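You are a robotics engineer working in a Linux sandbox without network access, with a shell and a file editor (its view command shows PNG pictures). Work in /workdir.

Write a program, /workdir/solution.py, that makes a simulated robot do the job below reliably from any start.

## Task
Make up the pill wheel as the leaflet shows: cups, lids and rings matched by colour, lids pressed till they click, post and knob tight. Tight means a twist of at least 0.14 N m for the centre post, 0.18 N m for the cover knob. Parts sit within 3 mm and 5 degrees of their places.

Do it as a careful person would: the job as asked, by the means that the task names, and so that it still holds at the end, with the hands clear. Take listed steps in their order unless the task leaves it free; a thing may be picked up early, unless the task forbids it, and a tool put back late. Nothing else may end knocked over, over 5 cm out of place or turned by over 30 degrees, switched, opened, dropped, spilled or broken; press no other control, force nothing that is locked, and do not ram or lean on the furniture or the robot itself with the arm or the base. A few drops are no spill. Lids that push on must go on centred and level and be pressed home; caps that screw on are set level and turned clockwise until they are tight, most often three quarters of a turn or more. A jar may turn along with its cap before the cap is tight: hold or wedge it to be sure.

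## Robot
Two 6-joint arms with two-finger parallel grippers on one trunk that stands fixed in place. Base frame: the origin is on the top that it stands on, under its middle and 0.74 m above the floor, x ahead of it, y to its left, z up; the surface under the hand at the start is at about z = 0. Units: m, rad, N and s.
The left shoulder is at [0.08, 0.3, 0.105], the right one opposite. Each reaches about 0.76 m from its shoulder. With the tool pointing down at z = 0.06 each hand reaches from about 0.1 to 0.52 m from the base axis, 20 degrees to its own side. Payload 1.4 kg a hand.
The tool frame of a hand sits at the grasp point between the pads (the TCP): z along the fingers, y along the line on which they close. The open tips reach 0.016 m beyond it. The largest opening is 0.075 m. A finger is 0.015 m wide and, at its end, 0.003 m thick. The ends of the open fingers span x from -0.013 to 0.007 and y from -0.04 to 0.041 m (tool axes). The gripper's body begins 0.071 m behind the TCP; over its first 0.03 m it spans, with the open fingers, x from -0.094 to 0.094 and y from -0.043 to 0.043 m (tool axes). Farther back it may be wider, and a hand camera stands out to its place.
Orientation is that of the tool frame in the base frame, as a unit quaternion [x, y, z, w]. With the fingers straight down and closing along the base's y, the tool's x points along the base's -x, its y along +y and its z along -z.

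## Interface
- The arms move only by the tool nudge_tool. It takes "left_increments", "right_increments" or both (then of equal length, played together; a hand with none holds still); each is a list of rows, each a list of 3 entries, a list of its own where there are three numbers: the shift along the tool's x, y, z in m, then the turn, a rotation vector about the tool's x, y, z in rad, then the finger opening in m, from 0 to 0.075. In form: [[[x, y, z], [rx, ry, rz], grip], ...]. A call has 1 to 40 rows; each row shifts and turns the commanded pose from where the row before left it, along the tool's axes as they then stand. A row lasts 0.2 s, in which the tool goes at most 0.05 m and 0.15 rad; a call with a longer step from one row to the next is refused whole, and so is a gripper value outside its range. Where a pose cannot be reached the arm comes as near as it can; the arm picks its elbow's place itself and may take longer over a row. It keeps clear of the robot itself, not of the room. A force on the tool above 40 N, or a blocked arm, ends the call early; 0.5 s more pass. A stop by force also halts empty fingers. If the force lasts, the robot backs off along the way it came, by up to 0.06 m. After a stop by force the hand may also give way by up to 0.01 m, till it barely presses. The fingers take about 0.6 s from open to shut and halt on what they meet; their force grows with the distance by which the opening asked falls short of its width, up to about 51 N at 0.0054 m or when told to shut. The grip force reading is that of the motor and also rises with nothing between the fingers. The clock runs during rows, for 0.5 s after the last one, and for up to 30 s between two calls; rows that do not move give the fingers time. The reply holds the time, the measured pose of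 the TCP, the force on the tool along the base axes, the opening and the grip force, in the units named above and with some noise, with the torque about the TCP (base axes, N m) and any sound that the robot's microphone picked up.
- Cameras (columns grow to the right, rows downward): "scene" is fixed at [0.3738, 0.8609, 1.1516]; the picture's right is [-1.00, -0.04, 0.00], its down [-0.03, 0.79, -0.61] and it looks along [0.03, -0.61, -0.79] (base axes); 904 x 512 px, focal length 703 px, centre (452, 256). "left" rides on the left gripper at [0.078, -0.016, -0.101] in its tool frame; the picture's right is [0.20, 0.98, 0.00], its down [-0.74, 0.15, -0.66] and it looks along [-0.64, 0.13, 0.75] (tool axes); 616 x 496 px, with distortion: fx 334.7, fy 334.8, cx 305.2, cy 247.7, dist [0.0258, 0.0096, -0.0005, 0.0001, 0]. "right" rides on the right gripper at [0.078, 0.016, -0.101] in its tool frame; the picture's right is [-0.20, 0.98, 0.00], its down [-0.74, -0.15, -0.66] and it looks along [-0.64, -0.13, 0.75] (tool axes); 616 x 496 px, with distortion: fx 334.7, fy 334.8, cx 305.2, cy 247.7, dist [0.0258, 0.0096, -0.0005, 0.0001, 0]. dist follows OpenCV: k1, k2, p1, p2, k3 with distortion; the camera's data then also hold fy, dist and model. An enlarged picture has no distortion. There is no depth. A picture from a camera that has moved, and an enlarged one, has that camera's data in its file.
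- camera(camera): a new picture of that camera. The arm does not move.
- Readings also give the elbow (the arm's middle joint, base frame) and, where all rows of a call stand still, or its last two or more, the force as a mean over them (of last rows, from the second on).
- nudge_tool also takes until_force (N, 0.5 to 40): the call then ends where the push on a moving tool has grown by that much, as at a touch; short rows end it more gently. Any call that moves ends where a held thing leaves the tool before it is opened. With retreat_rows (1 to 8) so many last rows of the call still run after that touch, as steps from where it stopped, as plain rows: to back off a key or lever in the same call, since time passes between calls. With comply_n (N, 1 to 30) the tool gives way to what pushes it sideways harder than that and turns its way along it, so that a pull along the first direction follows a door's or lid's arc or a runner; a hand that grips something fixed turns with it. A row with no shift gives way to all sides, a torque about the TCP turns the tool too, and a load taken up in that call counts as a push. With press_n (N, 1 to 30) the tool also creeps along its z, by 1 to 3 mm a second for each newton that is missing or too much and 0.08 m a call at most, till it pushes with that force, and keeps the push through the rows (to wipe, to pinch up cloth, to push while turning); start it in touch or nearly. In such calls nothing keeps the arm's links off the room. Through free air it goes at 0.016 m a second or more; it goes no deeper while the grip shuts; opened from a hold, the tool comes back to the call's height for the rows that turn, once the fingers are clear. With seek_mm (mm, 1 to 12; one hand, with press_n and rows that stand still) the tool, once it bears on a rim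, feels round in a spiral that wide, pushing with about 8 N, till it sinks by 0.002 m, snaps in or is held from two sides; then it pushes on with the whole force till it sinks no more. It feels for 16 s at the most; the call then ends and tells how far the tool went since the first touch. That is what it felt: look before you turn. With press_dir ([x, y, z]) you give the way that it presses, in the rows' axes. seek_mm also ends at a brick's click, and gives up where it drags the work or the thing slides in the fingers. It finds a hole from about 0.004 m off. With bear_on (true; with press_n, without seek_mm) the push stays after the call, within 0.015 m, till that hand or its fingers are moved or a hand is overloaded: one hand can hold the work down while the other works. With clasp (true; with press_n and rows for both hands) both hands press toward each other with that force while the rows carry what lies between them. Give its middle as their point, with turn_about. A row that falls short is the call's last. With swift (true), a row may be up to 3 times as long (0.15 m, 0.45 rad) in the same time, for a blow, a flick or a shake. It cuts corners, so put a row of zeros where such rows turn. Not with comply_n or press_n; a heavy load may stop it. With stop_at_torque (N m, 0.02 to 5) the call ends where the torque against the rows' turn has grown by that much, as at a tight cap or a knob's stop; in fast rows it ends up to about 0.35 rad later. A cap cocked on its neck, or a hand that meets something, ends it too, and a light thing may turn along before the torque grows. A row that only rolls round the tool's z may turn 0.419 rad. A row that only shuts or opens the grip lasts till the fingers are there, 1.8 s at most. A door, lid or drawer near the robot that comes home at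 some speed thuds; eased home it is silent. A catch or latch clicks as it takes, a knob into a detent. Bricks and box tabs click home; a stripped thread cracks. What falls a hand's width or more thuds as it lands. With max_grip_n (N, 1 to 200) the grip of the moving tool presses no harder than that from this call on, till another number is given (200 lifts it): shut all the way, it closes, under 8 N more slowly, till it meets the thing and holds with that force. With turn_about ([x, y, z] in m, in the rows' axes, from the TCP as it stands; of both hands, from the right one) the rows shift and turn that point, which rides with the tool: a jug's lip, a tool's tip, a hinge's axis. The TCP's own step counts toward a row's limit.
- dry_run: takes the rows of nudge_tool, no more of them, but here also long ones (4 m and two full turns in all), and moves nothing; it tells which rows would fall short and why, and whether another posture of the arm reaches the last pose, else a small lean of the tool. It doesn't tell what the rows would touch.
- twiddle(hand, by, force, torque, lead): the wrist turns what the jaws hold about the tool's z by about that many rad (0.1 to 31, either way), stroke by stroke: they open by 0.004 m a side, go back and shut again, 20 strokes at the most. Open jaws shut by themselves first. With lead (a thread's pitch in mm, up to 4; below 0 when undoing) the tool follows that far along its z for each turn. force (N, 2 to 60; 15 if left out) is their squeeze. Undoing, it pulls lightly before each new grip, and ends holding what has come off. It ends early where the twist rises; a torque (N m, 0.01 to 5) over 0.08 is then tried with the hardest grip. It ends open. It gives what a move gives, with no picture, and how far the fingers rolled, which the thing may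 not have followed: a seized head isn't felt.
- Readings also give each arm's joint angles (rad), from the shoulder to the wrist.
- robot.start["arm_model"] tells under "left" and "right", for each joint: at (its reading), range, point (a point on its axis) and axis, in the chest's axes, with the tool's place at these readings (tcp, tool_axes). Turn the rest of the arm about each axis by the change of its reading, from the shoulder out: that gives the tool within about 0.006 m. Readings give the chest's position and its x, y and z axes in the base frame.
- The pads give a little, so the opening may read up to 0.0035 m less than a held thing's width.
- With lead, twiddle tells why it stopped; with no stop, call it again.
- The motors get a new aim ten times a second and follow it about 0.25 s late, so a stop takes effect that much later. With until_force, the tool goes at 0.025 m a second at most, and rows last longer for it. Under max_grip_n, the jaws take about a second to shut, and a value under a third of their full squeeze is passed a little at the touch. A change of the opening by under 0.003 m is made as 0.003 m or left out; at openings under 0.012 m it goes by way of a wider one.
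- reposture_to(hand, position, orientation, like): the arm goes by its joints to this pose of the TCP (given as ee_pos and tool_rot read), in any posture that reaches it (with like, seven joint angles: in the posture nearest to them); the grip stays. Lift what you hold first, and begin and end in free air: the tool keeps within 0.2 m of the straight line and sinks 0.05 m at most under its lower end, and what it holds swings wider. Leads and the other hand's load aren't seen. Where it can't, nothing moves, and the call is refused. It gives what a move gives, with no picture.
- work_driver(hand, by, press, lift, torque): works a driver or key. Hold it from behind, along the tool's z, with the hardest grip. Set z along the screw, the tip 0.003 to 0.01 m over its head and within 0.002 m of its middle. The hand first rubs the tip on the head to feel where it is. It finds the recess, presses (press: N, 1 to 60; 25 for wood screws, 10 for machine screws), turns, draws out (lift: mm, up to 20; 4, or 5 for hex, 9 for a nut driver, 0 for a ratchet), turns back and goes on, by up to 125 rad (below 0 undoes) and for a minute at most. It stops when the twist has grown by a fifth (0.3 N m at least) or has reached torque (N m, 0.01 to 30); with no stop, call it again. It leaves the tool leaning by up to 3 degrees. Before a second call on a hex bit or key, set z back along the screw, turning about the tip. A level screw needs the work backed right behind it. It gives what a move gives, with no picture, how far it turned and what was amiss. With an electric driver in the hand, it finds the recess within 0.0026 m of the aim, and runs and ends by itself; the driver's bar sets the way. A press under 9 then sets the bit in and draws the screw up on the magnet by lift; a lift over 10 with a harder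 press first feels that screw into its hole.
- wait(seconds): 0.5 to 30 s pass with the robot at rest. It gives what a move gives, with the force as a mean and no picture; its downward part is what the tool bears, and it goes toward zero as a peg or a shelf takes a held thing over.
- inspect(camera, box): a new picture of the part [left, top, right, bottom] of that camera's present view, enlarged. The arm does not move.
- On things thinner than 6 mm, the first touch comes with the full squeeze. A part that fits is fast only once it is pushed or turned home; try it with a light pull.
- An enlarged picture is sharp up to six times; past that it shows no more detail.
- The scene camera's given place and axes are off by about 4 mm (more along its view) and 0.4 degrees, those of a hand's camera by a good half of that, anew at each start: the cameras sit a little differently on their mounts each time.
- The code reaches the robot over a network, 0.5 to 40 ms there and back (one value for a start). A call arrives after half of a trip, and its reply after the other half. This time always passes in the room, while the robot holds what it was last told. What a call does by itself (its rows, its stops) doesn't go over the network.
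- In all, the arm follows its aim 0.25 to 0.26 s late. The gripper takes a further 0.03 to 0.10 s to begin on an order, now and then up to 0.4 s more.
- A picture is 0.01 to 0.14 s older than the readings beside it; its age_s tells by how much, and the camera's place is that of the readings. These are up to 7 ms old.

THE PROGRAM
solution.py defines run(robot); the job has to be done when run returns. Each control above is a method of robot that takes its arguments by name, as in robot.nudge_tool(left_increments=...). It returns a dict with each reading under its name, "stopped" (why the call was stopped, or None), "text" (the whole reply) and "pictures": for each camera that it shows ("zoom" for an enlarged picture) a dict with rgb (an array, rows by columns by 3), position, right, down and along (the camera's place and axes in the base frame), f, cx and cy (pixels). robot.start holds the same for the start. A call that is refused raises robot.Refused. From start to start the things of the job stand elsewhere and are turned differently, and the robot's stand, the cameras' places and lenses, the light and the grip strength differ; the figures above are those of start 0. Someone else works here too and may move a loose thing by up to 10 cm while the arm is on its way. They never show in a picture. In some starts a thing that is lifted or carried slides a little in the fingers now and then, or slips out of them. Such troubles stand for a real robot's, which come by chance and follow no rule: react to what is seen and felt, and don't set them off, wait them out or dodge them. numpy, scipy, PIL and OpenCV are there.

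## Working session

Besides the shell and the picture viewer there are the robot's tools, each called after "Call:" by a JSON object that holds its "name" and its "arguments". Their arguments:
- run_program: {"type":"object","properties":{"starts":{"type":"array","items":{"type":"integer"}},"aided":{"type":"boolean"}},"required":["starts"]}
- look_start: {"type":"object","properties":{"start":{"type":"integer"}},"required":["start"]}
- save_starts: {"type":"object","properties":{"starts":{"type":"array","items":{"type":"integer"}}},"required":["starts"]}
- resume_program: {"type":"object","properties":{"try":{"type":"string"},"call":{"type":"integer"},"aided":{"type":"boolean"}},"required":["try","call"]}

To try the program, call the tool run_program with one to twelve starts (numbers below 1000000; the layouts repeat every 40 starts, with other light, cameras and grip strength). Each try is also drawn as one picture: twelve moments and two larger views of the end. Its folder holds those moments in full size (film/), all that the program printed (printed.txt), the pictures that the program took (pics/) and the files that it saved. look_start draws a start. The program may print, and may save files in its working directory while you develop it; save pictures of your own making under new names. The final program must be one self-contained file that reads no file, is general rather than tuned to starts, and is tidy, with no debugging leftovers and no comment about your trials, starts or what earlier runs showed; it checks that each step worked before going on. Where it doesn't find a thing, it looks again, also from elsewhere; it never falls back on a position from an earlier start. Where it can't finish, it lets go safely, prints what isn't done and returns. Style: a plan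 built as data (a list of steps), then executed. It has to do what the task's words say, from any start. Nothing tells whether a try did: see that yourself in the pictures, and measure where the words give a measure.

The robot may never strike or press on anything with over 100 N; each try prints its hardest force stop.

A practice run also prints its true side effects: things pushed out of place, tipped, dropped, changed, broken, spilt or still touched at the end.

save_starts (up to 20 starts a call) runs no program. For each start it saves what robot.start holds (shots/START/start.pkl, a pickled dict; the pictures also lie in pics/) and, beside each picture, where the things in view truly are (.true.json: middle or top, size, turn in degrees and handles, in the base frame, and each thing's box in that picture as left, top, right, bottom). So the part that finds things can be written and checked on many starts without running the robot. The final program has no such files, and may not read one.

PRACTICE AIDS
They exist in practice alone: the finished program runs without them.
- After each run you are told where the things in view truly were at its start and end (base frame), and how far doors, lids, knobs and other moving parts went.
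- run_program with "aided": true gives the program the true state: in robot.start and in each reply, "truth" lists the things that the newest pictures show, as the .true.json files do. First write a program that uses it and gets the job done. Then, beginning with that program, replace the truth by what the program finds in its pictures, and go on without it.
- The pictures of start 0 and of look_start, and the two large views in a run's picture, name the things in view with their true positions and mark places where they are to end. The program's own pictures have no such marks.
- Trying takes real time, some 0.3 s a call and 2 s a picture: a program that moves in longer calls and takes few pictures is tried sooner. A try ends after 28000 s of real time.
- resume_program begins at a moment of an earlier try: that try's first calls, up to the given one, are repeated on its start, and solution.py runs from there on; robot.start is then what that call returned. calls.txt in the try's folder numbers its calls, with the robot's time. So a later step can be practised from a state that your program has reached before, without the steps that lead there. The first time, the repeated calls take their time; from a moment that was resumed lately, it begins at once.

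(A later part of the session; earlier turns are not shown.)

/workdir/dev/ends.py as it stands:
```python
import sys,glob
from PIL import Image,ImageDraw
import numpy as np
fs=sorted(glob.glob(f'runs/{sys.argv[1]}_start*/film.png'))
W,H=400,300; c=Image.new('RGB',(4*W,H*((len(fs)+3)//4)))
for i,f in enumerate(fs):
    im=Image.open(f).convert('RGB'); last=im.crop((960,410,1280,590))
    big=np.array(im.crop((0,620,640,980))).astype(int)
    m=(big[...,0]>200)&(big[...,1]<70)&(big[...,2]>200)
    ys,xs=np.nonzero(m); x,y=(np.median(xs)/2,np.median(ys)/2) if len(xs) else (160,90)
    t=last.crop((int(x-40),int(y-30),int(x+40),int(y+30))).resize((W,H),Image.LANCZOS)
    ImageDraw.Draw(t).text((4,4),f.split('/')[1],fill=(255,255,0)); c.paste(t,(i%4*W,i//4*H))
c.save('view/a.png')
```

```bash
cd /workdir && cat src/e_survey.py src/f_sight.py
```

```text
# ---------------------------------------------------------------- finding things

CELL = 0.004
GRID = np.stack(np.meshgrid(np.arange(-0.2, 0.92, CELL), np.arange(-0.56, 0.8, CELL), [0.0], indexing="ij"), -1)[:, :, 0]
RANGE_ERROR = {"cup": 0.014, "lid": 0.008, "knob": 0.03, "post": 0.035, "cover": 0.015}  # of a distance told by size
FARTHEST_MOVED = 0.14


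def page_points(across, upward):
    return np.array([[-rise * np.sin(PAGE_LEAN), side, rise * np.cos(PAGE_LEAN)] for side in across for rise in upward])


def in_plain_sight(table, view, leaflet=True):
    """A mask of the picture without the arms and the leaflet."""
    balls = np.vstack([part for arm in table.arms for part in arm_balls(arm, arm.pose, arm.gap)]
                      + [[*arm.root[:2], height, 0.04] for arm in table.arms for height in (0.02, 0.06)])
    free = 1 - view.covered(balls[balls[:, 3] > 0.015] * [1, 1, 1, 1.2])
    if leaflet and table.leaflet is not None:
        page = table.leaflet @ page_points(np.linspace(-0.51, 0.51, 9) * PAGE_WIDTH, np.linspace(0, PAGE_HEIGHT, 7))
        ahead = [point for point in page if view.scale(point) < view.focal[0] / 0.04]
        if len(ahead) > 2:
            cv2.fillConvexPoly(free, cv2.convexHull(view.project(ahead).astype(np.int32)), 0)
    return free


def from_above(view, image, height):
    """The picture, laid out on the table's grid at that height."""
    return sample(image, view.project(GRID + UP * height))


def disc(radius):
    cells = np.arange(-int(radius / CELL), int(radius / CELL) + 1) * CELL
    return (np.hypot(*np.meshgrid(cells, cells)) <= radius).astype(np.float32)


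def mean_round(image, radius):
    return cv2.filter2D(image, -1, disc(radius) / disc(radius).sum(), borderType=cv2.BORDER_CONSTANT)


def find_leaflet(table, view):
    """Fits the leaning page to the paper white in the picture."""
    free = in_plain_sight(table, view, leaflet=False)
    paper = cv2.GaussianBlur(view.mask("paper") * free, (0, 0), 1.5)
    across, upward = np.linspace(-0.5, 0.5, 15) * (PAGE_WIDTH - 0.016), np.linspace(0.008, PAGE_HEIGHT - 0.008, 9)
    page = page_points(across, upward)
    border = np.vstack([page_points(across, (-0.012, PAGE_HEIGHT + 0.012)), page_points(np.array([-0.5, 0.5]) * (PAGE_WIDTH + 0.024), upward)])

    def share(points, poses):
        cos, sin = np.cos(poses[:, 2:]), np.sin(poses[:, 2:])
        x, y, z = points.T
        pixels = view.project(np.stack([poses[:, :1] + cos * x - sin * y, poses[:, 1:2] + sin * x + cos * y, z + 0 * cos], -1))
        return sample(paper, pixels).sum(1) / (sample(free, pixels).sum(1) + 0.15 * len(points))

    poses = np.array(list(itertools.product(np.arange(0.15, 0.9, 0.04), np.arange(-0.5, 0.55, 0.05), np.pi + np.arange(-1.4, 1.5, 0.2))))
    around = np.array(list(itertools.product((-1, 0, 1), repeat=3))) * [0.02, 0.025, 0.1]
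    poses = poses[np.argsort(share(border, poses) - 2 * share(page, poses))[:60]]
    for shrink in (1.0, 1.0, 0.5, 0.5, 0.25, 0.25, 0.12, 0.12):
        trials = (poses[:, None] + shrink * around).reshape(-1, 3)
        scores = (share(page, trials) - share(border, trials)).reshape(len(poses), -1)
        poses += shrink * around[scores.argmax(1)]
    x, y, yaw = poses[scores.max(1).argmax()]
    if scores.max() > 0.3:
        table.leaflet = standing([x, y, 0.0], yaw)


def spot_wheel(table, eye, view):
    """Looks for the seven colours in their circle; returns the wheel's pose and the share of their outlines that is seen."""
    free = in_plain_sight(table, view)
    heights = {paint: (points[:, 2].max() + RING[1][1]) / 2 for paint, points in wheel_solids(table)}
    maps = [mean_round(from_above(view, view.mask(paint) * free, height), 0.026) for paint, height in heights.items()]
    maps = [np.minimum(found, 0.11 + 0.06 * found) for found in maps]  # a solid patch counts little more than a ring
    deck = mean_round(from_above(view, view.mask("paper") * free, DECK), DISC[0][0])
    options = []
    for yaw in np.radians(np.arange(0, 360, 6)):
        offsets = [np.round(turn(UP * yaw) @ ring_place(colour) / CELL).astype(int)[:2] for colour in COLOURS]
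        votes = 0.6 * deck + sum(np.roll(found, -offset, (0, 1)) for found, offset in zip(maps, offsets))
        options.append((votes.max(), yaw, np.argmax(votes)))
    votes, yaw, cell = max(options)
    if votes < 0.4:
        return None, 0.0
    guess = standing(GRID.reshape(-1, 3)[cell], yaw)
    close = eye.look(guess.p, 0.13)
    for slack in (0.014, 0.01, 0.005):
        guess, share = fit(close, wheel_solids(table), guess, np.array([slack, slack, 0.0004]), np.array([1e-4, 1e-4, 0.15]))
    return guess, share


def find_wheel(table, eye, view):
    pose, share = spot_wheel(table, eye, view)
    if share > 0.3:
        table.move_wheel(pose)
    return share > 0.3


def glance_at_wheel(table):
    """Takes note if the scene camera plainly sees that the wheel has been moved."""
    pose, share = spot_wheel(table, table.scene, table.scene.look())
    if table.wheel is not None and share > 0.5 and 0.02 < span(pose.p, table.wheel.p) < FARTHEST_MOVED:
        table.move_wheel(pose)


def level_scene(table):
    """The wheel's size tells how far off it is; corrects the scene camera's pose till the wheel stands on the table there."""
    scene = table.scene
    view, pose = scene.look(table.wheel.p, 0.13), table.wheel
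    for _ in range(8):
        pose, share = fit(view, wheel_solids(table), pose, 0.007, np.array([1e-4, 1e-4, 0.05]))
    if share > 0.55:
        ray = pose.p - scene.given.p
        scene.given = Pose(turn(np.cross(UP, ray) * pose.p[2] / (ray @ ray)), pose.p * [1, 1, 0]) @ scene.given.shifted(-pose.p)
        table.move_wheel(pose.shifted(-UP * pose.p))


def candidates(table, view, free, thing):
    """Places where the picture has a patch of the thing's colour and size that nothing else accounts for."""
    def patches(floor):
        found = from_above(view, view.mask(thing.paint) * free, floor + BULK[thing.kind][0][2] / 2)
        return mean_round(found, radius) - 0.8 * mean_round(found, 2.2 * radius)

    def within(reach, place):
        return np.linalg.norm(GRID[..., :2] - place[:2], axis=2) < reach

    radius = 0.02 if thing.kind == "post" else thing.radius
    score, floors = patches(0.0), np.zeros(GRID.shape[:2])
    taken = [(0.02, other.middle) for other in table.standing_things() if other is not thing and other.paint == thing.paint]
    taken += [(COVER_RADIUS, other.middle) for other in table.standing_things() if other is table.cover is not thing]
    taken += [(0.105, table.wheel.p)] if table.wheel is not None else []
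    for reach, place in taken + [(fixture[2] + 0.01, fixture) for fixture in table.fixtures]:
        score[within(reach, place)] = 0
    if table.cover.fitted:
        roof, height = within(COVER_RADIUS, table.cover.pose.p), table.cover.pose.p[2] + COVER_ROOF
        score[roof], floors[roof] = patches(height)[roof], height
    places = []
    while score.max() > 0.3 and len(places) < 4:
        places.append(GRID.reshape(-1, 3)[np.argmax(score)] + UP * floors.flat[np.argmax(score)])
        score[within(2 * radius, places[-1])] = 0
    return places


def lying(thing, middle, yaw):
    """The pose of the thing on its side, with its axis toward yaw."""
    axes = turn(UP * yaw) @ turn([0, np.pi / 2, 0])
    return Pose(axes, np.array([middle[0], middle[1], thing.width / 2]) - axes @ thing.points.mean(0))


def locate(view, thing, guess, slack, sway=1e-4, hidden_by=()):
    """The pose of a thing close to the guess, and the share of its outline that is seen there."""
    if thing.kind == "cover":
        return match_edges(view, COLOURLESS["cover"], guess, np.max(slack), 0.0)
    return fit(view, [(thing.paint, thing.points)], guess, slack, sway, hidden_by)


def pinpoint(view, thing, guess, hidden_by=()):
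    """Locates a thing that rests at the guess's height, though it may be a centimetre or two from it."""
    slack, sway = 0.03 if thing.kind == "cover" else 0.018, np.array([1e-4, 1e-4, 1e-4 if guess.tilt < 0.4 else 0.22])
    if thing.kind in COLOURLESS:
        pose, share = match_edges(view, COLOURLESS[thing.kind], guess, slack, sway)
    else:
        pose, score = match(view, thing.paint, thing.points, guess, slack)
        pose, share = locate(view, thing, pose, 0.005, sway, hidden_by) if score > 0.3 else (guess, 0.0)
    middle = thing.points.mean(0)
    distance = np.linalg.norm(pose @ middle - view.pose.p)
    ray, back = (pose @ middle - view.pose.p) / distance, guess @ middle - pose @ middle
    # The distance is told by the thing's size, by the height at which it rests, and by the guess.
    shifts = (0.0, back[2] / min(ray[2], -0.05), back @ ray)
    spreads = np.array([RANGE_ERROR[thing.kind] * distance, 0.002 / ray[2], slack / 2])
    return pose.shifted(ray * np.average(shifts, weights=spreads ** -2)), share


def looks_hollow(view, pose, top):
    inner = view.project(pose @ rims(((0.004, top), (0.007, top), (0.01, top))))
    rim = view.project(pose @ rims(((0.0142, top),)))
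    return np.median(sample(view.val, inner)) < 0.85 * np.median(sample(view.val, rim))


def readings(view, thing, place):
    """The ways in which the patch at this place could be the thing, best first: how well each fits, and the pose."""
    pose, share = pinpoint(view, thing, standing(place))
    if thing.kind in ("cup", "lid") and looks_hollow(view, pose, SHAPES[thing.kind][-1][1]) != (thing.kind == "cup"):
        share -= 0.25
    found = [(share, pose)]
    if thing.kind == "post" or thing.kind == "cup" and share < 0.8:
        found += [pinpoint(view, thing, lying(thing, place, yaw))[::-1] for yaw in np.radians(np.arange(0, 360, 22.5))]
    return sorted(found, key=lambda pair: -pair[0])


def survey(table, eye):
    """Takes a picture and finds in it what is missing, or no longer where it was."""
    view = eye.look()
    if table.wheel is None:
        find_wheel(table, eye, view)
    free = in_plain_sight(table, view)
    loose = [thing for thing in table.things if not thing.fitted and all(arm.load is not thing for arm in table.arms)]
    scores = {}
    for thing in loose:
        places = candidates(table, view, free, thing)
        if thing.pose is not None:
            if any(span(place, thing.middle) < thing.radius + 0.004 for place in places) and thing is not table.cover:
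                continue
            places = [place for place in places if 0.02 < span(place, thing.middle) < FARTHEST_MOVED]
        for place in places:
            close = eye.look(place + thing.points.mean(0), 0.06 if thing is table.cover else 0.05)
            alike = [other for other in table.things if other.paint == thing.paint]
            (score, pose), seen = max(((readings(close, other, place)[0], other) for other in alike), key=lambda pair: pair[0][0])
            score -= 0.04 * sum(span(place, missed) < 0.05 for missed in seen.missed_at)
            if seen in loose and score > scores.get(seen, 0.7 if seen.kind in ("cup", "lid") else 0.52):
                seen.pose, scores[seen] = pose, score
            if scores.get(thing, 0.0) > 0.68:
                break
    table.ground += [thing.pose.p[:2].tolist() for thing in scores]


# ---------------------------------------------------------------- the hands' cameras

def fingertip(side, gap):
    """The last 16 mm of a finger, in the tool's axes."""
    corners = np.array([(6.2, 0.3, 16), (6.2, 3.1, 16), (-4.8, 0.3, 16), (-4.8, 3.1, 16),
                        (6.2, 0.8, 0), (6.2, 6.5, 0), (-20.5, 0.8, 0), (-20.5, 3.6, 0)]) / 1000
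    return (corners + [0, gap / 2, 0]) * [1, side, 1]


def wheel_solids(table):
    """The coloured parts of the wheel as far as it is made up. They look pale through the cover."""
    solids = [(colour, rims(RING, ring_place(colour))) for colour in COLOURS]
    solids += [(thing.paint, thing.points + table.seat(thing))
               for thing in table.things if thing.fitted and thing.kind in ("cup", "lid")]
    veiled = table.cover.fitted or any(arm.load is table.cover for arm in table.arms)
    return [("pale " + paint if veiled else paint, points) for paint, points in solids]


def look_alikes(table, view, thing):
    """Outlines of the parts of the wheel that lie under the thing and have its colour."""
    top = (thing.points + table.seat(thing))[:, 2].max()
    return [silhouette(view, table.wheel, points)[1] for paint, points in wheel_solids(table)
            if paint == thing.paint and points[:, 2].max() < top - 0.001]


def landmarks(table):
    """Loose things of bright colour whose places are known."""
    return [thing for thing in table.standing_things() if thing.kind in ("cup", "lid") and thing.upright and not thing.fitted]


def swivel_to_landmarks(view, table):
    """Turns the camera's pose till the colours in the picture lie on the landmarks."""
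    marks = [(thing.paint, thing.middle) for thing in landmarks(table)]
    if table.wheel is not None:
        marks += [(colour, table.wheel @ (ring_place(colour) + UP * DECK)) for colour in COLOURS]
    reach, votes = 60, 0.0
    for paint, place in marks:
        if view.shows(place):
            blurred = cv2.GaussianBlur(view.mask(paint), (0, 0), min(40.0, 0.014 * view.scale(place)))
            padded = cv2.copyMakeBorder(blurred, *[reach] * 4, cv2.BORDER_CONSTANT, value=0)
            votes = votes + cv2.getRectSubPix(padded, (2 * reach + 1,) * 2, tuple(view.project(place) + reach))
    if np.max(votes) > 0:
        down, right = (np.array(np.unravel_index(np.argmax(votes), votes.shape)) - reach) / view.focal[::-1]
        view.pose = view.pose @ Pose(turn([0.9 * down, -0.9 * right, 0]), np.zeros(3))


def sightings(view, table):
    """Landmarks in the picture: place on the table, place in the camera's axes, and the worth of that distance."""
    swivel_to_landmarks(view, table)
    found = []
    if table.wheel is not None and view.shows(table.wheel.p):
        pose, share = fit(view, wheel_solids(table), table.wheel, 0.012, 0.06)
        if share > 0.5:
            found += [(table.wheel @ spot, pose @ spot, 1.0) for spot in (ring_place(colour) + UP * DECK for colour in COLOURS)]
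    for thing in landmarks(table):
        if view.shows(thing.middle, 0.025) and view.scale(thing.middle) > 900:
            guess, score = match(view, thing.paint, thing.points, thing.pose, 0.02)
            pose, share = fit(view, [(thing.paint, thing.points)], guess, 0.006, 1e-4)
            if score > 0.6 and share > 0.7:
                found.append((thing.middle, pose @ thing.points.mean(0), 0.25))
    return [(place, view.pose.inverse() @ seen, worth) for place, seen, worth in found]


def mount_offset(arm, view):
    """Where the open fingertips show in the picture, against where they should."""
    guess = view.pose @ arm.lens(arm.errors).inverse()
    pose, share = fit(view, [("dark", fingertip(side, arm.opening)) for side in (-1, 1)], guess, 0.004, 1e-4)
    return (guess.inverse() @ pose).p if share > 0.5 else None


def solve_errors(arm, records):
    def misses(errors):
        parts = [errors / ERROR_SPREAD]
        for reading, places, seen, worth in records:
            miss = (arm.true_pose(reading, errors) @ arm.lens(errors)).inverse() @ places - seen
            rays = seen / np.linalg.norm(seen, axis=1, keepdims=True)
            miss -= rays * (miss * rays).sum(1, keepdims=True) * (1 - worth[:, None])
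            parts.append(miss.ravel() / 0.0012)
        return np.concatenate(parts)

    solution = least_squares(misses, arm.errors, loss="soft_l1", x_scale=ERROR_SPREAD, max_nfev=25)
    arm.errors = solution.x
    return float(np.median(np.abs(solution.fun[len(ERROR_SPREAD):]))) * 0.0012


def vantage(table, arm, place, pitch, lean, roll, distances=(0.115, 0.15)):
    """A pose from which the hand's camera has the place well in view, or None."""
    room = Room(table, arm)
    swing = bearing(place - arm.root)
    for back, short in itertools.product(distances, (0.0, 0.04, -0.04, 0.08)):
        axes = wrist_axes(swing, pitch, lean, roll) @ FINGERS_DOWN
        pose = Pose(axes, place - short * heading(swing) - axes @ [-0.015, 0, back])
        sight = np.linspace([*arm.mount.p, 0.0], [*(pose.inverse() @ place), 0.02], 24)[6:]
        unhidden = not arm.calibrated or gap_to_balls(sight, hand_balls(WIDE_OPEN, arm.sign)) > 0
        if unhidden and arm.reserve(pose) > 0.05 and room.at(pose, WIDE_OPEN) > 0.035 and passable(table, arm, pose):
            return pose
    return None


def calibrate(table, arm, centres):
    """Looks at the landmarks round one of the centres from several sides, and returns what the readings are off by."""
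    postures = [(0.1, 0, 0), (0.1, 0, -0.8), (0.15, 0, -1.6), (0.15, 0.45, -1.5), (0.65, 0, 0), (0.15, -0.45, 1.5),
                (0.15, 0, 1.6), (0.1, 0, 0.8), (0.35, 0.3, 0.3), (0.35, -0.3, -0.3)]
    records, offsets, scatter = [], [], 1.0
    arm.jaws(WIDE_OPEN)
    for posture in postures:
        pose = next(filter(None, (vantage(table, arm, centre, *posture) for centre in centres)), None)
        if pose is None:
            continue
        travel(table, arm, pose)
        view = arm.look()
        offset = mount_offset(arm, view)
        if offset is not None:
            offsets.append(arm.mount_shift - offset)
            arm.mount_shift = np.median(offsets, axis=0)
        found = sightings(view, table)
        if found:
            records.append((arm.reading, *(np.array(column) for column in zip(*found))))
            scatter = solve_errors(arm, records)
        if np.linalg.norm(arm.errors / ERROR_SPREAD) > 16:
            raise Trouble("the landmarks do not agree")
    if len(records) < 3 or scatter > 0.003 or not offsets:
        raise Trouble(f"the {arm.side} arm could not be calibrated")
    return arm.errors


def lookouts(table, place, distances):
    """Takes a hand to one pose after another from which its camera sees the place."""
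    for arm in sorted(table.arms, key=lambda arm: span(arm.root, place) - 0.15 * arm.sign):
        for roll in (0.0, 0.8, -0.8) if arm.calibrated else ():
            poses = (vantage(table, arm, place, pitch, 0.0, roll, distances) for pitch in (0.0, 0.3, 0.55, 0.8))
            pose = next((pose for pose in poses if pose is not None), None)
            if pose is not None:
                arm.gap = WIDE_OPEN
                travel(table, arm, pose)
                yield arm


def search(table, found, near):
    """Looks round until found() holds: with the scene camera, then with the hands' cameras from place to place."""
    survey(table, table.scene)
    if found():
        return True
    for arm in table.arms:
        park(table, arm)
    survey(table, table.scene)
    places = [np.array([x, y, 0.0]) for x in (0.08, 0.23, 0.42, 0.62) for y in (-0.3, -0.08, 0.13, 0.34, 0.55)]
    for place in [near * [1, 1, 0]] + sorted(places, key=lambda place: span(place, near)):
        for arm in itertools.islice(lookouts(table, place, (0.16, 0.2, 0.25)), 2):
            survey(table, arm)
            if found():
                return True
    return False


def examine(table, thing):
    """Looks at the thing from near by until it is plain whether it stands, or which way it lies."""
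    for arm in lookouts(table, thing.middle, (0.11, 0.15)):
        found = readings(arm.look(thing.middle, 0.055), thing, thing.middle * [1, 1, 0])
        score, best = found[0]
        if score > 0.5 and all(score - other > 0.08 for other, rival in found if rival.R[:, 2] @ best.R[:, 2] < 0.5):
            thing.pose = best
            return
        if score < 0.3:
            break
    table.lose(thing)
    raise Trouble(f"the {thing} is not where it was")


def track_wheel(table, arm):
    """Finds the wheel anew in the hand's picture, near where it was; tells whether that worked."""
    view = arm.look()
    hidden = [] if arm.load is None else [silhouette(view, arm.pose @ arm.hold, arm.load.points)[1]]
    level = standing(table.wheel.p, bearing(table.wheel.R[:, 0]))
    pose, share = fit(view, wheel_solids(table), level, 0.008, np.array([0.008, 0.008, 0.08]), hidden)
    if share > 0.35:
        table.move_wheel(pose)
    return share > 0.35


def refind_wheel(table, arm):
    """Finds the wheel after it has been moved."""
    if not any(find_wheel(table, eye, eye.look()) for eye in (arm, table.scene)):
        table.lose_wheel()
        raise Trouble("the wheel is not where it was")


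def confirm_wheel(table, arm):
    if not track_wheel(table, arm):
        refind_wheel(table, arm)
        raise Trouble("the wheel has been moved")
```

```bash
cd /workdir && cat src/g_hands.py src/h_fit.py
```

```text
# ---------------------------------------------------------------- taking and setting down

TIP_HEIGHTS = {"cup": 0.013, "lid": 0.003, "knob": 0.0035, "post": 0.022, "cover": 0.0455}  # over the thing's underside
SQUEEZE = {"cup": 14, "lid": 16, "knob": 22, "post": 25, "cover": 30}
PAD = np.array([0.001, 0.0, 0.010])
FINGER_ENDS = np.array([[0.007, 0.0, 0.016], [-0.005, 0.0, 0.016]])
SIGHT_LINE = np.array([-0.66, 0.0, 1.0])  # along which the hand's camera sees a held thing
LEEWAY = 0.007  # between each finger and the thing, on the way down
HOVER = 0.045
ROOMY = 0.014
YAWS = np.radians(np.arange(0, 360, 10))
PITCHES = np.array([-0.55, -0.4, -0.25, 0.0, 0.15, 0.3, 0.45, 0.6, 0.7, *np.arange(0.8, 1.13, 0.03), *np.arange(1.145, 1.27, 0.015)])
STEEP = 0.75
STRETCHES = {  # how much higher up and nearer the tips a steeply leaning hand may pinch
    "cup": np.array([(0, 0), (2, 0), (5, 0), (7, 0), (10, 0), (10, 2), (10, 4)]) / 1000,
    "cover": np.array([(0, 0), (2, 0), (4, 0), (7, 0), (7, 2), (7, 4)]) / 1000,
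}
FAR = 0.7  # from an arm's foot


def grasp_pose(thing, pose, yaw, pitch, higher=0.0, shorter=0.0):
    """The tool's pose for pinching the thing across its axis."""
    axes = facing(yaw, pitch)
    if pose.tilt < 0.4:
        pinch, tips = pose.p, pose.p[2] + TIP_HEIGHTS[thing.kind] + higher
    else:
        pinch = pose @ (UP * 0.7 * BULK[thing.kind][0][2])
        tips = pinch[2] - 0.008
    place = pinch - axes @ (PAD + [0, 0, shorter])
    return Pose(axes, np.array([place[0], place[1], tips - (FINGER_ENDS @ axes[2]).min()]))


def merit(arm, room, pose, gap, least_reserve=0.02):
    """How good a pose is to work at; None if it won't do."""
    reserve = arm.reserve(pose)
    if reserve < least_reserve:
        return None
    space = min(room.at(pose, gap), room.at(arm.nearest(above(pose, 0.025), 0.02), gap) - 0.002)
    if space < 0.003:
        return None
    return min(space, ROOMY) / ROOMY + 0.6 * min(reserve / 0.15, 1) - 0.02 * abs(arm.joints(pose)[5])


def grasps(table, arm, thing, pose, pitches, least_reserve=0.02):
    """The ways for this arm to take the thing, best first: merit and (yaw, pitch, higher, shorter)."""
    room = Room(table, arm, thing, pose)
    along = bearing(pose.R[:, 2])
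    yaws = YAWS + bearing(pose.p - arm.root) if pose.tilt < 0.4 else (along, along + np.pi)
    found = []
    for yaw, pitch in itertools.product(yaws, pitches):
        for higher, shorter in STRETCHES[thing.kind] if thing.kind in STRETCHES and pitch > STEEP else [(0.0, 0.0)]:
            tool = grasp_pose(thing, pose, yaw, pitch, higher, shorter)
            worth = merit(arm, room, tool, thing.width + 2 * LEEWAY, least_reserve)
            if worth is not None:
                worth -= sum(max(0.0, 0.6 - np.linalg.norm(turn_vector(axes.T @ tool.R))) for by, axes in thing.tried if by is arm)
                found.append((worth - 0.5 * abs(pitch) - (higher / 0.01) ** 2 - 400 * shorter, (yaw, pitch, higher, shorter)))
    return sorted(found, reverse=True)


def lower_onto(arm, thing, goal):
    """Lines the open fingers up well over the thing and brings them down round it, in corrected steps."""
    clear = (thing.pose @ thing.points)[:, 2].max() + 0.012 - (goal @ FINGER_ENDS)[:, 2].min()
    for height in np.linspace(clear, 0.0, int(clear / 0.009) + 2)[:-1]:
        step = arm.nearest(above(goal, height), 0.02)
        arm.settle(step, 0.002 if height == clear else 0.003, tries=3)
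        if abs((arm.pose.inverse() @ step).p[1]) > (arm.gap - thing.width) / 2 - 0.002:
            raise Trouble(f"the hand does not line up with the {thing}")
    arm.settle(goal, 0.0012)
    if arm.pose.p[2] > goal.p[2] + 0.0015:
        arm.move(arm.pose.shifted(UP * (goal.p - arm.pose.p)))
    if np.linalg.norm(arm.pose.p - goal.p) > 0.005:
        raise Trouble(f"the hand does not get down to the {thing}")


def seen_in_hand(arm):
    """The load's pose in the tool's axes as the camera has it, or None. It can only slide and rock between the pads."""
    thing = arm.load
    view = arm.look(arm.pose @ (arm.hold @ thing.points.mean(0)), 0.038)
    view.pose = arm.lens(arm.errors)
    pose, share = locate(view, thing, arm.hold, np.array([0.003, 0.0005, 0.005]), np.array([0.005, 0.08, 0.005]))
    return pose if share > 0.5 else None


def check_hold(arm):
    """Notes how the load has slid since it was taken; tells whether it still sits well enough."""
    if not arm.grips(arm.load):
        raise Trouble(f"the {arm.load} has slipped out")
    before, now = arm.hold_as_seen, seen_in_hand(arm)
    if before is None or now is None:
        return True
    slid = now @ before.inverse()
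    shift, rocked = np.linalg.norm(slid @ arm.hold.p - arm.hold.p), np.linalg.norm(turn_vector(slid.R))
    if shift > 0.0012 or rocked > 0.03:
        arm.hold, arm.hold_as_seen = slid @ arm.hold, now
    return shift < 0.004 and rocked < 0.1


def take(table, arm, thing, way):
    """Takes the thing and lifts it a little; tells whether, seen from close by, it could be taken that way."""
    goal, room = grasp_pose(thing, thing.pose, *way), Room(table, arm, thing, thing.pose)
    arm.gap = thing.width + 2 * LEEWAY
    if room.at(goal, arm.gap + LEEWAY) > min(ROOMY, room.at(goal, arm.gap) - 0.001):
        arm.gap += LEEWAY
    thing.tried += ((arm, goal.R),)
    travel(table, arm, above(goal, HOVER))
    view = arm.look(thing.middle, 0.045)
    pose, share = pinpoint(view, thing, thing.pose, look_alikes(table, view, thing) if table.on_wheel(thing.middle) else ())
    if share < thing.least_share:
        table.lose(thing)
        raise Trouble(f"the {thing} is not where it was")
    if thing.upright and way[1] > STEEP:
        ways = grasps(table, arm, thing, pose, PITCHES[abs(PITCHES - way[1]) < 0.13])
        way = next((other for _, other in ways if abs(wrap(other[0] - way[0])) < 0.09), way)
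    thing.pose, goal = pose, grasp_pose(thing, pose, *way)
    if min(arm.reserve(goal), Room(table, arm, thing, pose).at(goal, arm.gap)) < 0.0:
        return False
    lower_onto(arm, thing, goal)
    arm.jaws(0, max_grip_n=SQUEEZE[thing.kind])
    if not arm.grips(thing):
        table.lose(thing)
        raise Trouble(f"the fingers missed the {thing}")
    hold, middle = arm.pose.inverse() @ thing.pose, thing.points.mean(0)
    arm.load, arm.hold, thing.tried = thing, hold.shifted([0, -(hold @ middle)[1], 0]), ()
    arm.hold_as_seen = seen_in_hand(arm)
    if arm.hold_as_seen is not None:
        miss = (arm.hold_as_seen @ middle - arm.hold @ middle) * [1, 0, 1]
        arm.hold = arm.hold.shifted(miss - 0.35 * miss[2] * SIGHT_LINE)
    arm.rise(0.02)
    return True


def let_go(arm, leeway):
    """Takes the push off the load first, which could otherwise flick it away."""
    thing, arm.load = arm.load, None
    thing.pose = arm.pose @ arm.hold
    arm.move(above(arm.pose, 0.0015))
    arm.jaws(thing.width + 2 * leeway)


def free_spots(table, thing, near):
    """Places among the known things that have room for this one, best first."""
    grid = np.array(list(itertools.product(np.arange(0.08, 0.56, 0.02), np.arange(-0.16, 0.7, 0.02))))
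    edges = ConvexHull(table.ground).equations
    pillars = table.pillars(without=thing)
    space = (np.linalg.norm(grid[:, None] - pillars[:, :2], axis=2) - pillars[:, 2]).min(1) - thing.radius
    reach = np.linalg.norm(grid - table.left.root[:2], axis=1)
    elbow_room = np.min([np.linalg.norm(grid - place[:2], axis=1) for place in (table.left.root, table.right.root, MAST[0])], axis=0)
    usable = ((grid @ edges[:, :2].T + edges[:, 2]).max(1) < 0) & (space > 0.015) & (elbow_room > 0.16) & (reach < 0.46)
    worth = 12 * np.minimum(space, 0.045) - np.linalg.norm(grid - near[:2], axis=1) - 2 * np.maximum(reach - 0.42, 0)
    return [np.append(grid[index], 0.0) for index in np.argsort(-worth) if usable[index]]


def raising_grasps(table, arm, thing, pose, least_reserve=0.02):
    """The ways to take a lying thing that let the hand stand it up."""
    ways = grasps(table, arm, thing, pose, (0.83, 0.78, 0.88, -0.6), least_reserve)
    return [(worth, way) for worth, way in ways if facing(*way[:2])[:, 2] @ pose.R[:, 2] < 0]


def handy_grasps(table, thing, pose, least):
    """The ways in which the left hand can go on with the thing from this pose with ease."""
    left = table.left
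    ways = grasps(table, left, thing, pose, (0.0,), 0.12) if pose.tilt < 0.4 else raising_grasps(table, left, thing, pose, 0.08)
    return [way for worth, way in ways if worth + 0.5 * abs(way[1]) > least]


def parking(table, arm, attitude):
    """Where to set the load down, in that attitude, so that the left hand can go on with it; else where it came from."""
    thing, room = arm.load, Room(table, arm, arm.load, floor=-0.02)
    for least, spot in itertools.product((1.4, 1.0), free_spots(table, thing, thing.pose.p)):
        options = []
        for yaw in YAWS[::2]:
            pose = standing(spot, yaw) @ attitude
            worth = merit(arm, room, pose @ arm.hold.inverse(), thing.width + 2 * LEEWAY, 0.06)
            if worth is not None and worth > least:
                options.append((worth, yaw))
        for _, yaw in sorted(options, reverse=True)[:1 if attitude.tilt < 0.4 else None]:
            pose = standing(spot, yaw) @ attitude
            if handy_grasps(table, thing, pose, least) and passable(table, arm, pose @ arm.hold.inverse(), 0.025):
                return pose
    return thing.pose


def set_down(table, arm, attitude):
    glance_at_wheel(table)
    thing, place = arm.load, parking(table, arm, attitude)
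    goal = place @ arm.hold.inverse()
    travel(table, arm, above(goal, 0.025))
    if not arm.grips(thing):
        raise Trouble(f"the {thing} has slipped out")
    arm.settle(arm.nearest(above(goal, 0.012), 0.02), 0.002)
    arm.press(2, 0.022)
    let_go(arm, LEEWAY)
    thing.pose = Pose(place.R, np.append(thing.pose.p[:2], place.p[2]))
    arm.rise(HOVER)


def moves(table, thing):
    """Which arm may take the thing and how, best first, and the attitude to set it down in; None if it can go on the wheel."""
    def ranked(ways_of):
        found = [(worth, way, arm) for arm in table.arms if arm.calibrated for worth, way in ways_of(arm)]
        return [(arm, way) for _, way, arm in sorted(found, key=lambda option: -option[0])]

    upright = standing([0.0, 0.0, 0.0])
    level = thing.upright and not table.on_wheel(thing.middle)
    if level:
        yield from ((table.left, way, None) for way in handy_grasps(table, thing, thing.pose, 0.95))
    if not thing.upright:
        yield from ((arm, way, upright) for arm, way in ranked(lambda arm: raising_grasps(table, arm, thing, thing.pose)))
    for arm, way in ranked(lambda arm: grasps(table, arm, thing, thing.pose, PITCHES)):
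        ready = level and arm is table.left and way[1] == 0.0
        yield arm, way, None if ready else upright if thing.upright else lying(thing, (0.0, 0.0), 0.0)


def next_move(table, thing):
    """The best of the moves that the robot's own body allows."""
    barred = []
    for arm, way, attitude in moves(table, thing):
        goal = grasp_pose(thing, thing.pose, *way)
        if all(by is not arm or np.linalg.norm(turn_vector(axes.T @ goal.R)) > 0.2 for by, axes in barred):
            if passable(table, arm, goal, HOVER):
                return arm, way, attitude
            barred.append((arm, goal.R))
    raise Trouble(f"no hand can take the {thing}")


def bring(table, thing):
    """Gets the thing into the left hand, upright and held from straight above."""
    survey(table, table.scene)
    for _ in range(6):
        if thing is table.post or not thing.upright or all(span(thing.middle, arm.root) > FAR for arm in table.arms):
            examine(table, thing)
        arm, way, attitude = next_move(table, thing)
        if take(table, arm, thing, way):
            if attitude is None:
                return
            set_down(table, arm, attitude)
    raise Trouble(f"the {thing} could not be brought within reach")


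# ---------------------------------------------------------------- fitting

# Heights over the seat: where a part is lined up, where it is held up if it misses its place, under which it
# counts as gone in, and where it comes to rest before it is turned or pressed home.
LINE_UP = {"post": 0.05, "cup": 0.05, "lid": 0.05, "cover": 0.082, "knob": 0.04}
ENTRY = {"post": 0.011, "cup": 0.009, "lid": 0.0065, "cover": 0.026, "knob": 0.0085}
SUNK = {"post": 0.0075, "cup": 0.0038, "lid": 0.003, "cover": 0.011, "knob": 0.0066}
REST = {"post": 0.005, "cup": 0.0, "lid": 0.0015, "cover": 0.0, "knob": 0.0052}
FEELERS = np.array([(0.6, 0), (1.8, 0), (-0.6, 0), (0.6, 1.2), (0.6, -1.2), (0.6, 0), (3, 0), (-1.8, 0)]) / 1000
BESIDE_THE_SEAT = (0.0, 0.0045)
TIGHT = {"post": 0.14, "knob": 0.18}
RELEASE = 0.004
PRESS_LEAN = 0.23  # puts the wrist over the fingertips, so that it does not give way sideways
MOST_TURNS = 10
STROKE_BEND = 0.06  # rad for a metre of reach


def best_yaw(table, arm, thing, pose_at, gap, drop):
    """The turn about the upright that leaves the hand most room and its joints most play."""
    room, options = Room(table, arm, thing), []
    for yaw in YAWS:
        pose = pose_at(yaw)
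        space, reserve = min(room.at(pose, gap), 0.008), min(arm.reserve(pose), 0.15)
        if reserve > 0.02 and space > 0:
            options.append((100 * space + 2 * reserve - 0.02 * abs(arm.joints(pose)[5]), yaw))
    for _, yaw in sorted(options, reverse=True):
        if passable(table, arm, pose_at(yaw), drop):
            return yaw
    raise Trouble(f"the hand cannot reach the place for the {thing}")


def height_on_axis(table, thing):
    """How far over its seat the left hand's camera sees a part; None if it doesn't see it centred there."""
    arm = table.left
    swivel = turn(UP * np.copysign(0.7, -arm.joints(arm.pose)[5]))
    for attempt in range(3):
        if attempt:
            travel(table, arm, Pose(swivel @ arm.pose.R, arm.pose.p))
        if track_wheel(table, arm):
            seat = standing(table.wheel @ table.seat(thing))
            view = arm.look(seat @ thing.points.mean(0), 0.04)
            pose, share = locate(view, thing, seat, np.array([0.0006, 0.0006, 0.006]), hidden_by=look_alikes(table, view, thing))
            if share > thing.least_share and span(pose.p, seat.p) < 0.0025:
                return pose.p[2] - seat.p[2]
    return None


def sits(table, thing):
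    height = height_on_axis(table, thing)
    return height is not None and height < REST[thing.kind] + 0.003


def over_seat(table, height, yaw, aside=(0.0, 0.0)):
    """The left tool's pose that holds its load that high over the seat, and aside along the tool's x and y."""
    arm = table.left
    pose = standing(table.wheel @ (table.seat(arm.load) + UP * height), yaw) @ arm.hold.inverse()
    return pose.shifted(pose.R[:, :2] @ aside)


def line_up(table, thing):
    """Carries the part over its seat; returns its turn there."""
    arm = table.left
    for _ in range(3):
        yaw = best_yaw(table, arm, thing, lambda yaw: over_seat(table, REST[thing.kind], yaw), thing.width + 2 * RELEASE,
                       LINE_UP[thing.kind])
        travel(table, arm, over_seat(table, LINE_UP[thing.kind], yaw))
        if not check_hold(arm):
            raise Trouble(f"the {thing} has slid in the fingers")
        if track_wheel(table, arm):
            return yaw
        refind_wheel(table, arm)
    raise Trouble("the wheel is not in sight")


def touch(table, yaw, aside):
    """Lowers the load till it bears; returns its height over the seat there, as the camera has it."""
    arm, entry = table.left, ENTRY[table.left.load.kind]
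    arm.settle(over_seat(table, entry + 0.008, yaw, aside), 0.0012, tries=3)
    confirm_wheel(table, arm)
    arm.settle(over_seat(table, entry + 0.003, yaw, aside), 0.0006, tries=6)
    arm.press(3, entry + 0.004)
    track_wheel(table, arm)
    return (arm.pose @ arm.hold).p[2] - (table.wheel @ table.seat(arm.load))[2]


def set_on(table, thing):
    """Lowers the part onto its seat, a little to one side or another, until it is seen to sink in."""
    arm, entry, rest = table.left, ENTRY[thing.kind], REST[thing.kind]
    yaw = line_up(table, thing)
    if thing.kind in TIGHT:
        # These sink in by little, so a touch on top of the stud first gauges how they sit in the fingers.
        lower = touch(table, yaw, BESIDE_THE_SEAT) - entry
        arm.hold = arm.hold.shifted(lower * UP + np.clip(lower, -0.002, 0.002) * (SIGHT_LINE - UP))
        arm.rise(0.012)
    # Among open cups a lid looks higher than it is. If it seems not to sink, a touch on the rim gauges by how much.
    bias = 0.00013 * sum(not lid.fitted for lid in table.lids.values()) if thing.kind == "lid" else 0.0
    for attempt, aside in enumerate(FEELERS):
        if thing.kind == "lid" and attempt == 3:
            bias = np.clip(touch(table, yaw, BESIDE_THE_SEAT) - entry, bias, 0.003)
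            arm.rise(0.012)
        if touch(table, yaw, aside) - bias < SUNK[thing.kind] + 0.025 * attempt * (entry - rest) or arm.clicked:
            return
        arm.rise(LINE_UP[thing.kind] - entry)
        if not check_hold(arm):
            break
    raise Trouble(f"the {thing} does not go into its place")


def place(table, thing):
    """Puts a part on its seat and checks that it sits there."""
    if thing.fitted:
        return
    arm = table.left
    bring(table, thing)
    arm.clicked = False
    set_on(table, thing)
    let_go(arm, RELEASE)
    thing.fitted = True
    table.move_wheel(table.wheel)
    arm.rise(0.03)
    if not arm.clicked and not sits(table, thing):
        thing.fitted = False
        raise Trouble(f"the {thing} does not sit in its place")


def press_home(table, lid):
    """Presses the lid's middle with the shut fingertips until it clicks; one that doesn't is set on anew."""
    arm = table.left

    def over_lid(height, yaw):
        axes = facing(yaw, PRESS_LEAN)
        return Pose(axes, table.wheel @ (table.seat(lid) + UP * (BULK["lid"][0][2] + height)) - axes @ FINGER_ENDS[0])

    place(table, lid)
    arm.jaws(0, max_grip_n=10)
    yaw = best_yaw(table, arm, lid, lambda yaw: over_lid(0.0, yaw), 0.0, 0.02)
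    travel(table, arm, over_lid(0.02, yaw))
    confirm_wheel(table, arm)
    arm.settle(over_lid(0.007, yaw), 0.001)
    for force in (16, 23, 30):
        arm.press(force)
        if arm.clicked:
            break
    arm.rise(0.035)
    if not arm.clicked:
        lid.fitted = False
        raise Trouble(f"the {lid} has not clicked")
    arm.jaws(lid.width + 2 * LEEWAY)
    if not sits(table, lid):
        raise Trouble(f"the {lid.paint} cup has tipped under the push")


def round_the_axis(table, thing, pitch, first, last):
    """The left tool's poses as it turns round a screwed part, from one angle to another; at 0 it faces outward."""
    seat, out = standing(table.wheel @ (table.seat(thing) + UP * 0.0025)), bearing(table.wheel.p - table.left.root)
    return [grasp_pose(thing, seat, out + angle, pitch) for angle in np.linspace(first, last, int(abs(last - first) / 0.12) + 2)]


def stroke(table, thing, pitch, swing):
    """A clockwise turn. The push that holds the wheel still bends the arm up, so the hand leans against that."""
    lean = turn(np.cross(UP, table.wheel.p - table.left.root) * STROKE_BEND)
    return [Pose(lean @ pose.R, pose.p) for pose in round_the_axis(table, thing, pitch, swing, -swing)]


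def widest_stroke(table, thing):
    """The fingers' pitch, and the swing to either side, that the joints allow."""
    for swing, pitch in itertools.product((1.9, 1.7, 1.3, 0.9), (0.0, 0.04, 0.08, 0.12, 0.18, 0.25, 0.35)):
        if all(table.left.reserve(pose) > 0.06 for pose in stroke(table, thing, pitch, swing)):
            return pitch, swing
    raise Trouble(f"the hand cannot turn the {thing}")


def screw_tight(table, thing):
    """Turns the part clockwise, stroke by stroke, until two strokes in a row end at the twist that is needed."""
    arm = table.left
    pitch, swing = widest_stroke(table, thing)

    def start():
        return round_the_axis(table, thing, pitch, swing, swing)[0]

    arm.gap = thing.width + 2 * LEEWAY
    travel(table, arm, above(start(), 0.03))
    confirm_wheel(table, arm)
    lower_onto(arm, thing, start())
    stops = 0
    for _ in range(int(MOST_TURNS * np.pi / swing)):
        confirm_wheel(table, arm)
        arm.settle(start(), 0.001, tries=3)
        arm.jaws(0, max_grip_n=45)
        if not arm.grips(thing):
            raise Trouble(f"the fingers missed the {thing}")
        path = [pose.shifted(UP * (arm.pose.p - pose.p)) for pose in stroke(table, thing, pitch, swing)[1:]]
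        stopped = arm.follow(path, press_n=9, press_dir=arm.downward(), stop_at_torque=TIGHT[thing.kind] + 0.08)
        arm.press(1, 0.0)
        arm.jaws(thing.width + 2 * LEEWAY)
        stops = stops + 1 if stopped else 0
        if stops == 2:
            break
        angle = wrap(bearing(-arm.pose.R[:, 0]) - bearing(table.wheel.p - arm.root))
        arm.follow(round_the_axis(table, thing, pitch, angle, swing)[1:])
    arm.rise(0.03)
    if stops < 2 or (height_on_axis(table, thing) or 0.0) > 0.0025:
        raise Trouble(f"the {thing} is not tight")
```

```bash
cd /workdir && cat src/i_plan.py; cat runs/066_start5040/printed.txt; cat runs/066_start5055/printed.txt; python dev/ends.py 066
```

```text
# ---------------------------------------------------------------- the plan

def sight_wheel(table):
    """Finds the wheel with the scene camera, swinging the left arm out of its way; tells whether that worked."""
    arm = table.left
    for pose in (tucked(arm, ASIDE), berth(table, arm), tucked(arm, AHEAD)):
        travel(table, arm, pose)
        table.wheel_in_scene = find_wheel(table, table.scene, table.scene.look())
        if table.wheel_in_scene:
            return True
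    return False


def look_round(table, _):
    """Draws the arms in, away from the wall, swings them out of the picture, and finds what stands on the table."""
    find_leaflet(table, table.scene.look())
    for arm in table.arms:
        swing, _, *posture = to_polar(arm.root, arm.pose)
        arm.move(from_polar(arm.root, [swing, TUCKED, *posture]), 0.03)
        go(table, arm, tucked(arm, ASIDE))
    view = table.scene.look()
    find_leaflet(table, view)
    if sight_wheel(table):
        level_scene(table)
        view.pose = table.scene.given
        find_leaflet(table, view)
    survey(table, table.scene)
    park(table, table.left)


def wheel_has_stayed(table):
    before = table.wheel
    if not sight_wheel(table):
        table.lose_wheel()
    elif span(table.wheel.p, before.p) < 0.008:
        table.move_wheel(before)
    return table.wheel is before


def calibrate_arm(table, arm):
    """The result counts only if the wheel, the chief landmark, has not been moved meanwhile."""
    survey(table, table.scene)
    places = sorted((thing.middle for thing in landmarks(table)), key=lambda place: span(place, arm.root))
    if not places:
        raise Trouble(f"the {arm.side} arm has nothing to be calibrated on")
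    middle = np.median(places, axis=0) if table.wheel is None else table.wheel.p
    try:
        errors = calibrate(table, arm, [middle] if arm is table.left else np.linspace(np.median(places[:6], axis=0), middle, 4))
    finally:
        arm.errors = np.zeros(len(ERROR_SPREAD))
        steady = not table.wheel_in_scene or wheel_has_stayed(table)
    if not steady:
        raise Trouble("the wheel has been moved")
    arm.errors, arm.calibrated = errors, True


def find_all(table, _):
    if not search(table, lambda: table.wheel is not None and not table.missing(), table.last_seen):
        raise Trouble("not found: " + ", ".join(map(str, table.missing() or ["the wheel"])))


def free_hand(table, arm):
    """Sets down what the hand still holds, opens it and lifts it."""
    thing = arm.load
    if thing is not None:
        arm.jaws(0)
        if arm.grips(thing):
            arm.rise(0.02)
            set_down(table, arm, standing([0.0, 0.0, 0.0]) if (arm.pose @ arm.hold).tilt < 0.8 else lying(thing, (0.0, 0.0), 0.0))
        else:
            thing.pose, arm.load = arm.pose @ arm.hold, None
            table.lose(thing)
    if arm.opening < 0.04:
        arm.jaws(arm.opening + 2 * RELEASE)
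    if arm.pose.p[2] < 0.11:
        arm.rise(0.11 - arm.pose.p[2])


def withdraw(table, arm):
    free_hand(table, arm)
    park(table, arm)


def recover(table):
    """After a mishap: frees the hands, and finds what has gone astray."""
    for arm in table.arms:
        free_hand(table, arm)
    if table.left.calibrated and (table.wheel is None or table.missing()):
        find_all(table, None)


def carry_out(table, plan):
    """Runs the steps in order, each up to six times; returns those that are not done."""
    for index, (action, subject, aim) in enumerate(plan):
        for attempt in range(6):
            try:
                if attempt and action is not withdraw:
                    recover(table)
                action(table, subject)
                break
            except (Trouble, table.robot.Refused) as trouble:
                print(f"{aim}: {trouble}")
        else:
            return plan[index:]
    return []


def preparation(table):
    return [(look_round, None, "look round"),
            (calibrate_arm, table.left, "calibrate the left arm"),
            (calibrate_arm, table.right, "calibrate the right arm"),
            (find_all, None, "find the parts")]


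def assembly(table):
    """The leaflet's steps. Near parts go first, which clears the way to the far ones."""
    def nearest_first(things):
        return sorted(things.values(), key=lambda thing: span(thing.pose.p, table.left.root))

    plan = [(place, table.post, "set the post on"), (screw_tight, table.post, "screw the post tight")]
    plan += [(place, cup, f"put the {cup} in its ring") for cup in nearest_first(table.cups)]
    for lid in nearest_first(table.lids):
        plan += [(place, lid, f"set the {lid} on"), (press_home, lid, f"press the {lid} home")]
    return plan + [(place, table.cover, "put the cover on"), (place, table.knob, "set the knob on"),
                   (screw_tight, table.knob, "screw the knob tight")]


def run(robot):
    table = Table(robot)
    undone = carry_out(table, preparation(table)) or carry_out(table, assembly(table))
    for arm in table.arms:
        undone += carry_out(table, [(withdraw, arm, f"take the {arm.side} hand away")])
    print("Not done: " + ", ".join(aim for _, _, aim in undone) if undone else "The pill wheel is made up.")
find the parts: not found: blue lid
find the parts: not found: blue lid
find the parts: not found: blue lid
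find the parts: not found: blue lid
find the parts: not found: blue lid
find the parts: not found: blue lid
Not done: find the parts
calibrate the left arm: the landmarks do not agree
put the blue cup in its ring: the hand cannot reach the place for the blue cup
put the blue cup in its ring: the hand cannot reach the place for the blue cup
put the blue cup in its ring: the hand cannot reach the place for the blue cup
put the blue cup in its ring: the hand cannot reach the place for the blue cup
put the blue cup in its ring: the hand cannot reach the place for the blue cup
put the blue cup in its ring: the hand cannot reach the place for the blue cup
Not done: put the blue cup in its ring, put the pink cup in its ring, put the green cup in its ring, put the red cup in its ring, put the orange cup in its ring, put the purple cup in its ring, put the yellow cup in its ring, set the purple lid on, press the purple lid home, set the red lid on, press the red lid home, set the yellow lid on, press the yellow lid home, set the green lid on, press the green lid home, set the pink lid on, press the pink lid home, set the orange lid on, press the orange lid home, set the blue lid on, press the blue lid home, put the cover on, set the knob on, screw the knob tight
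```

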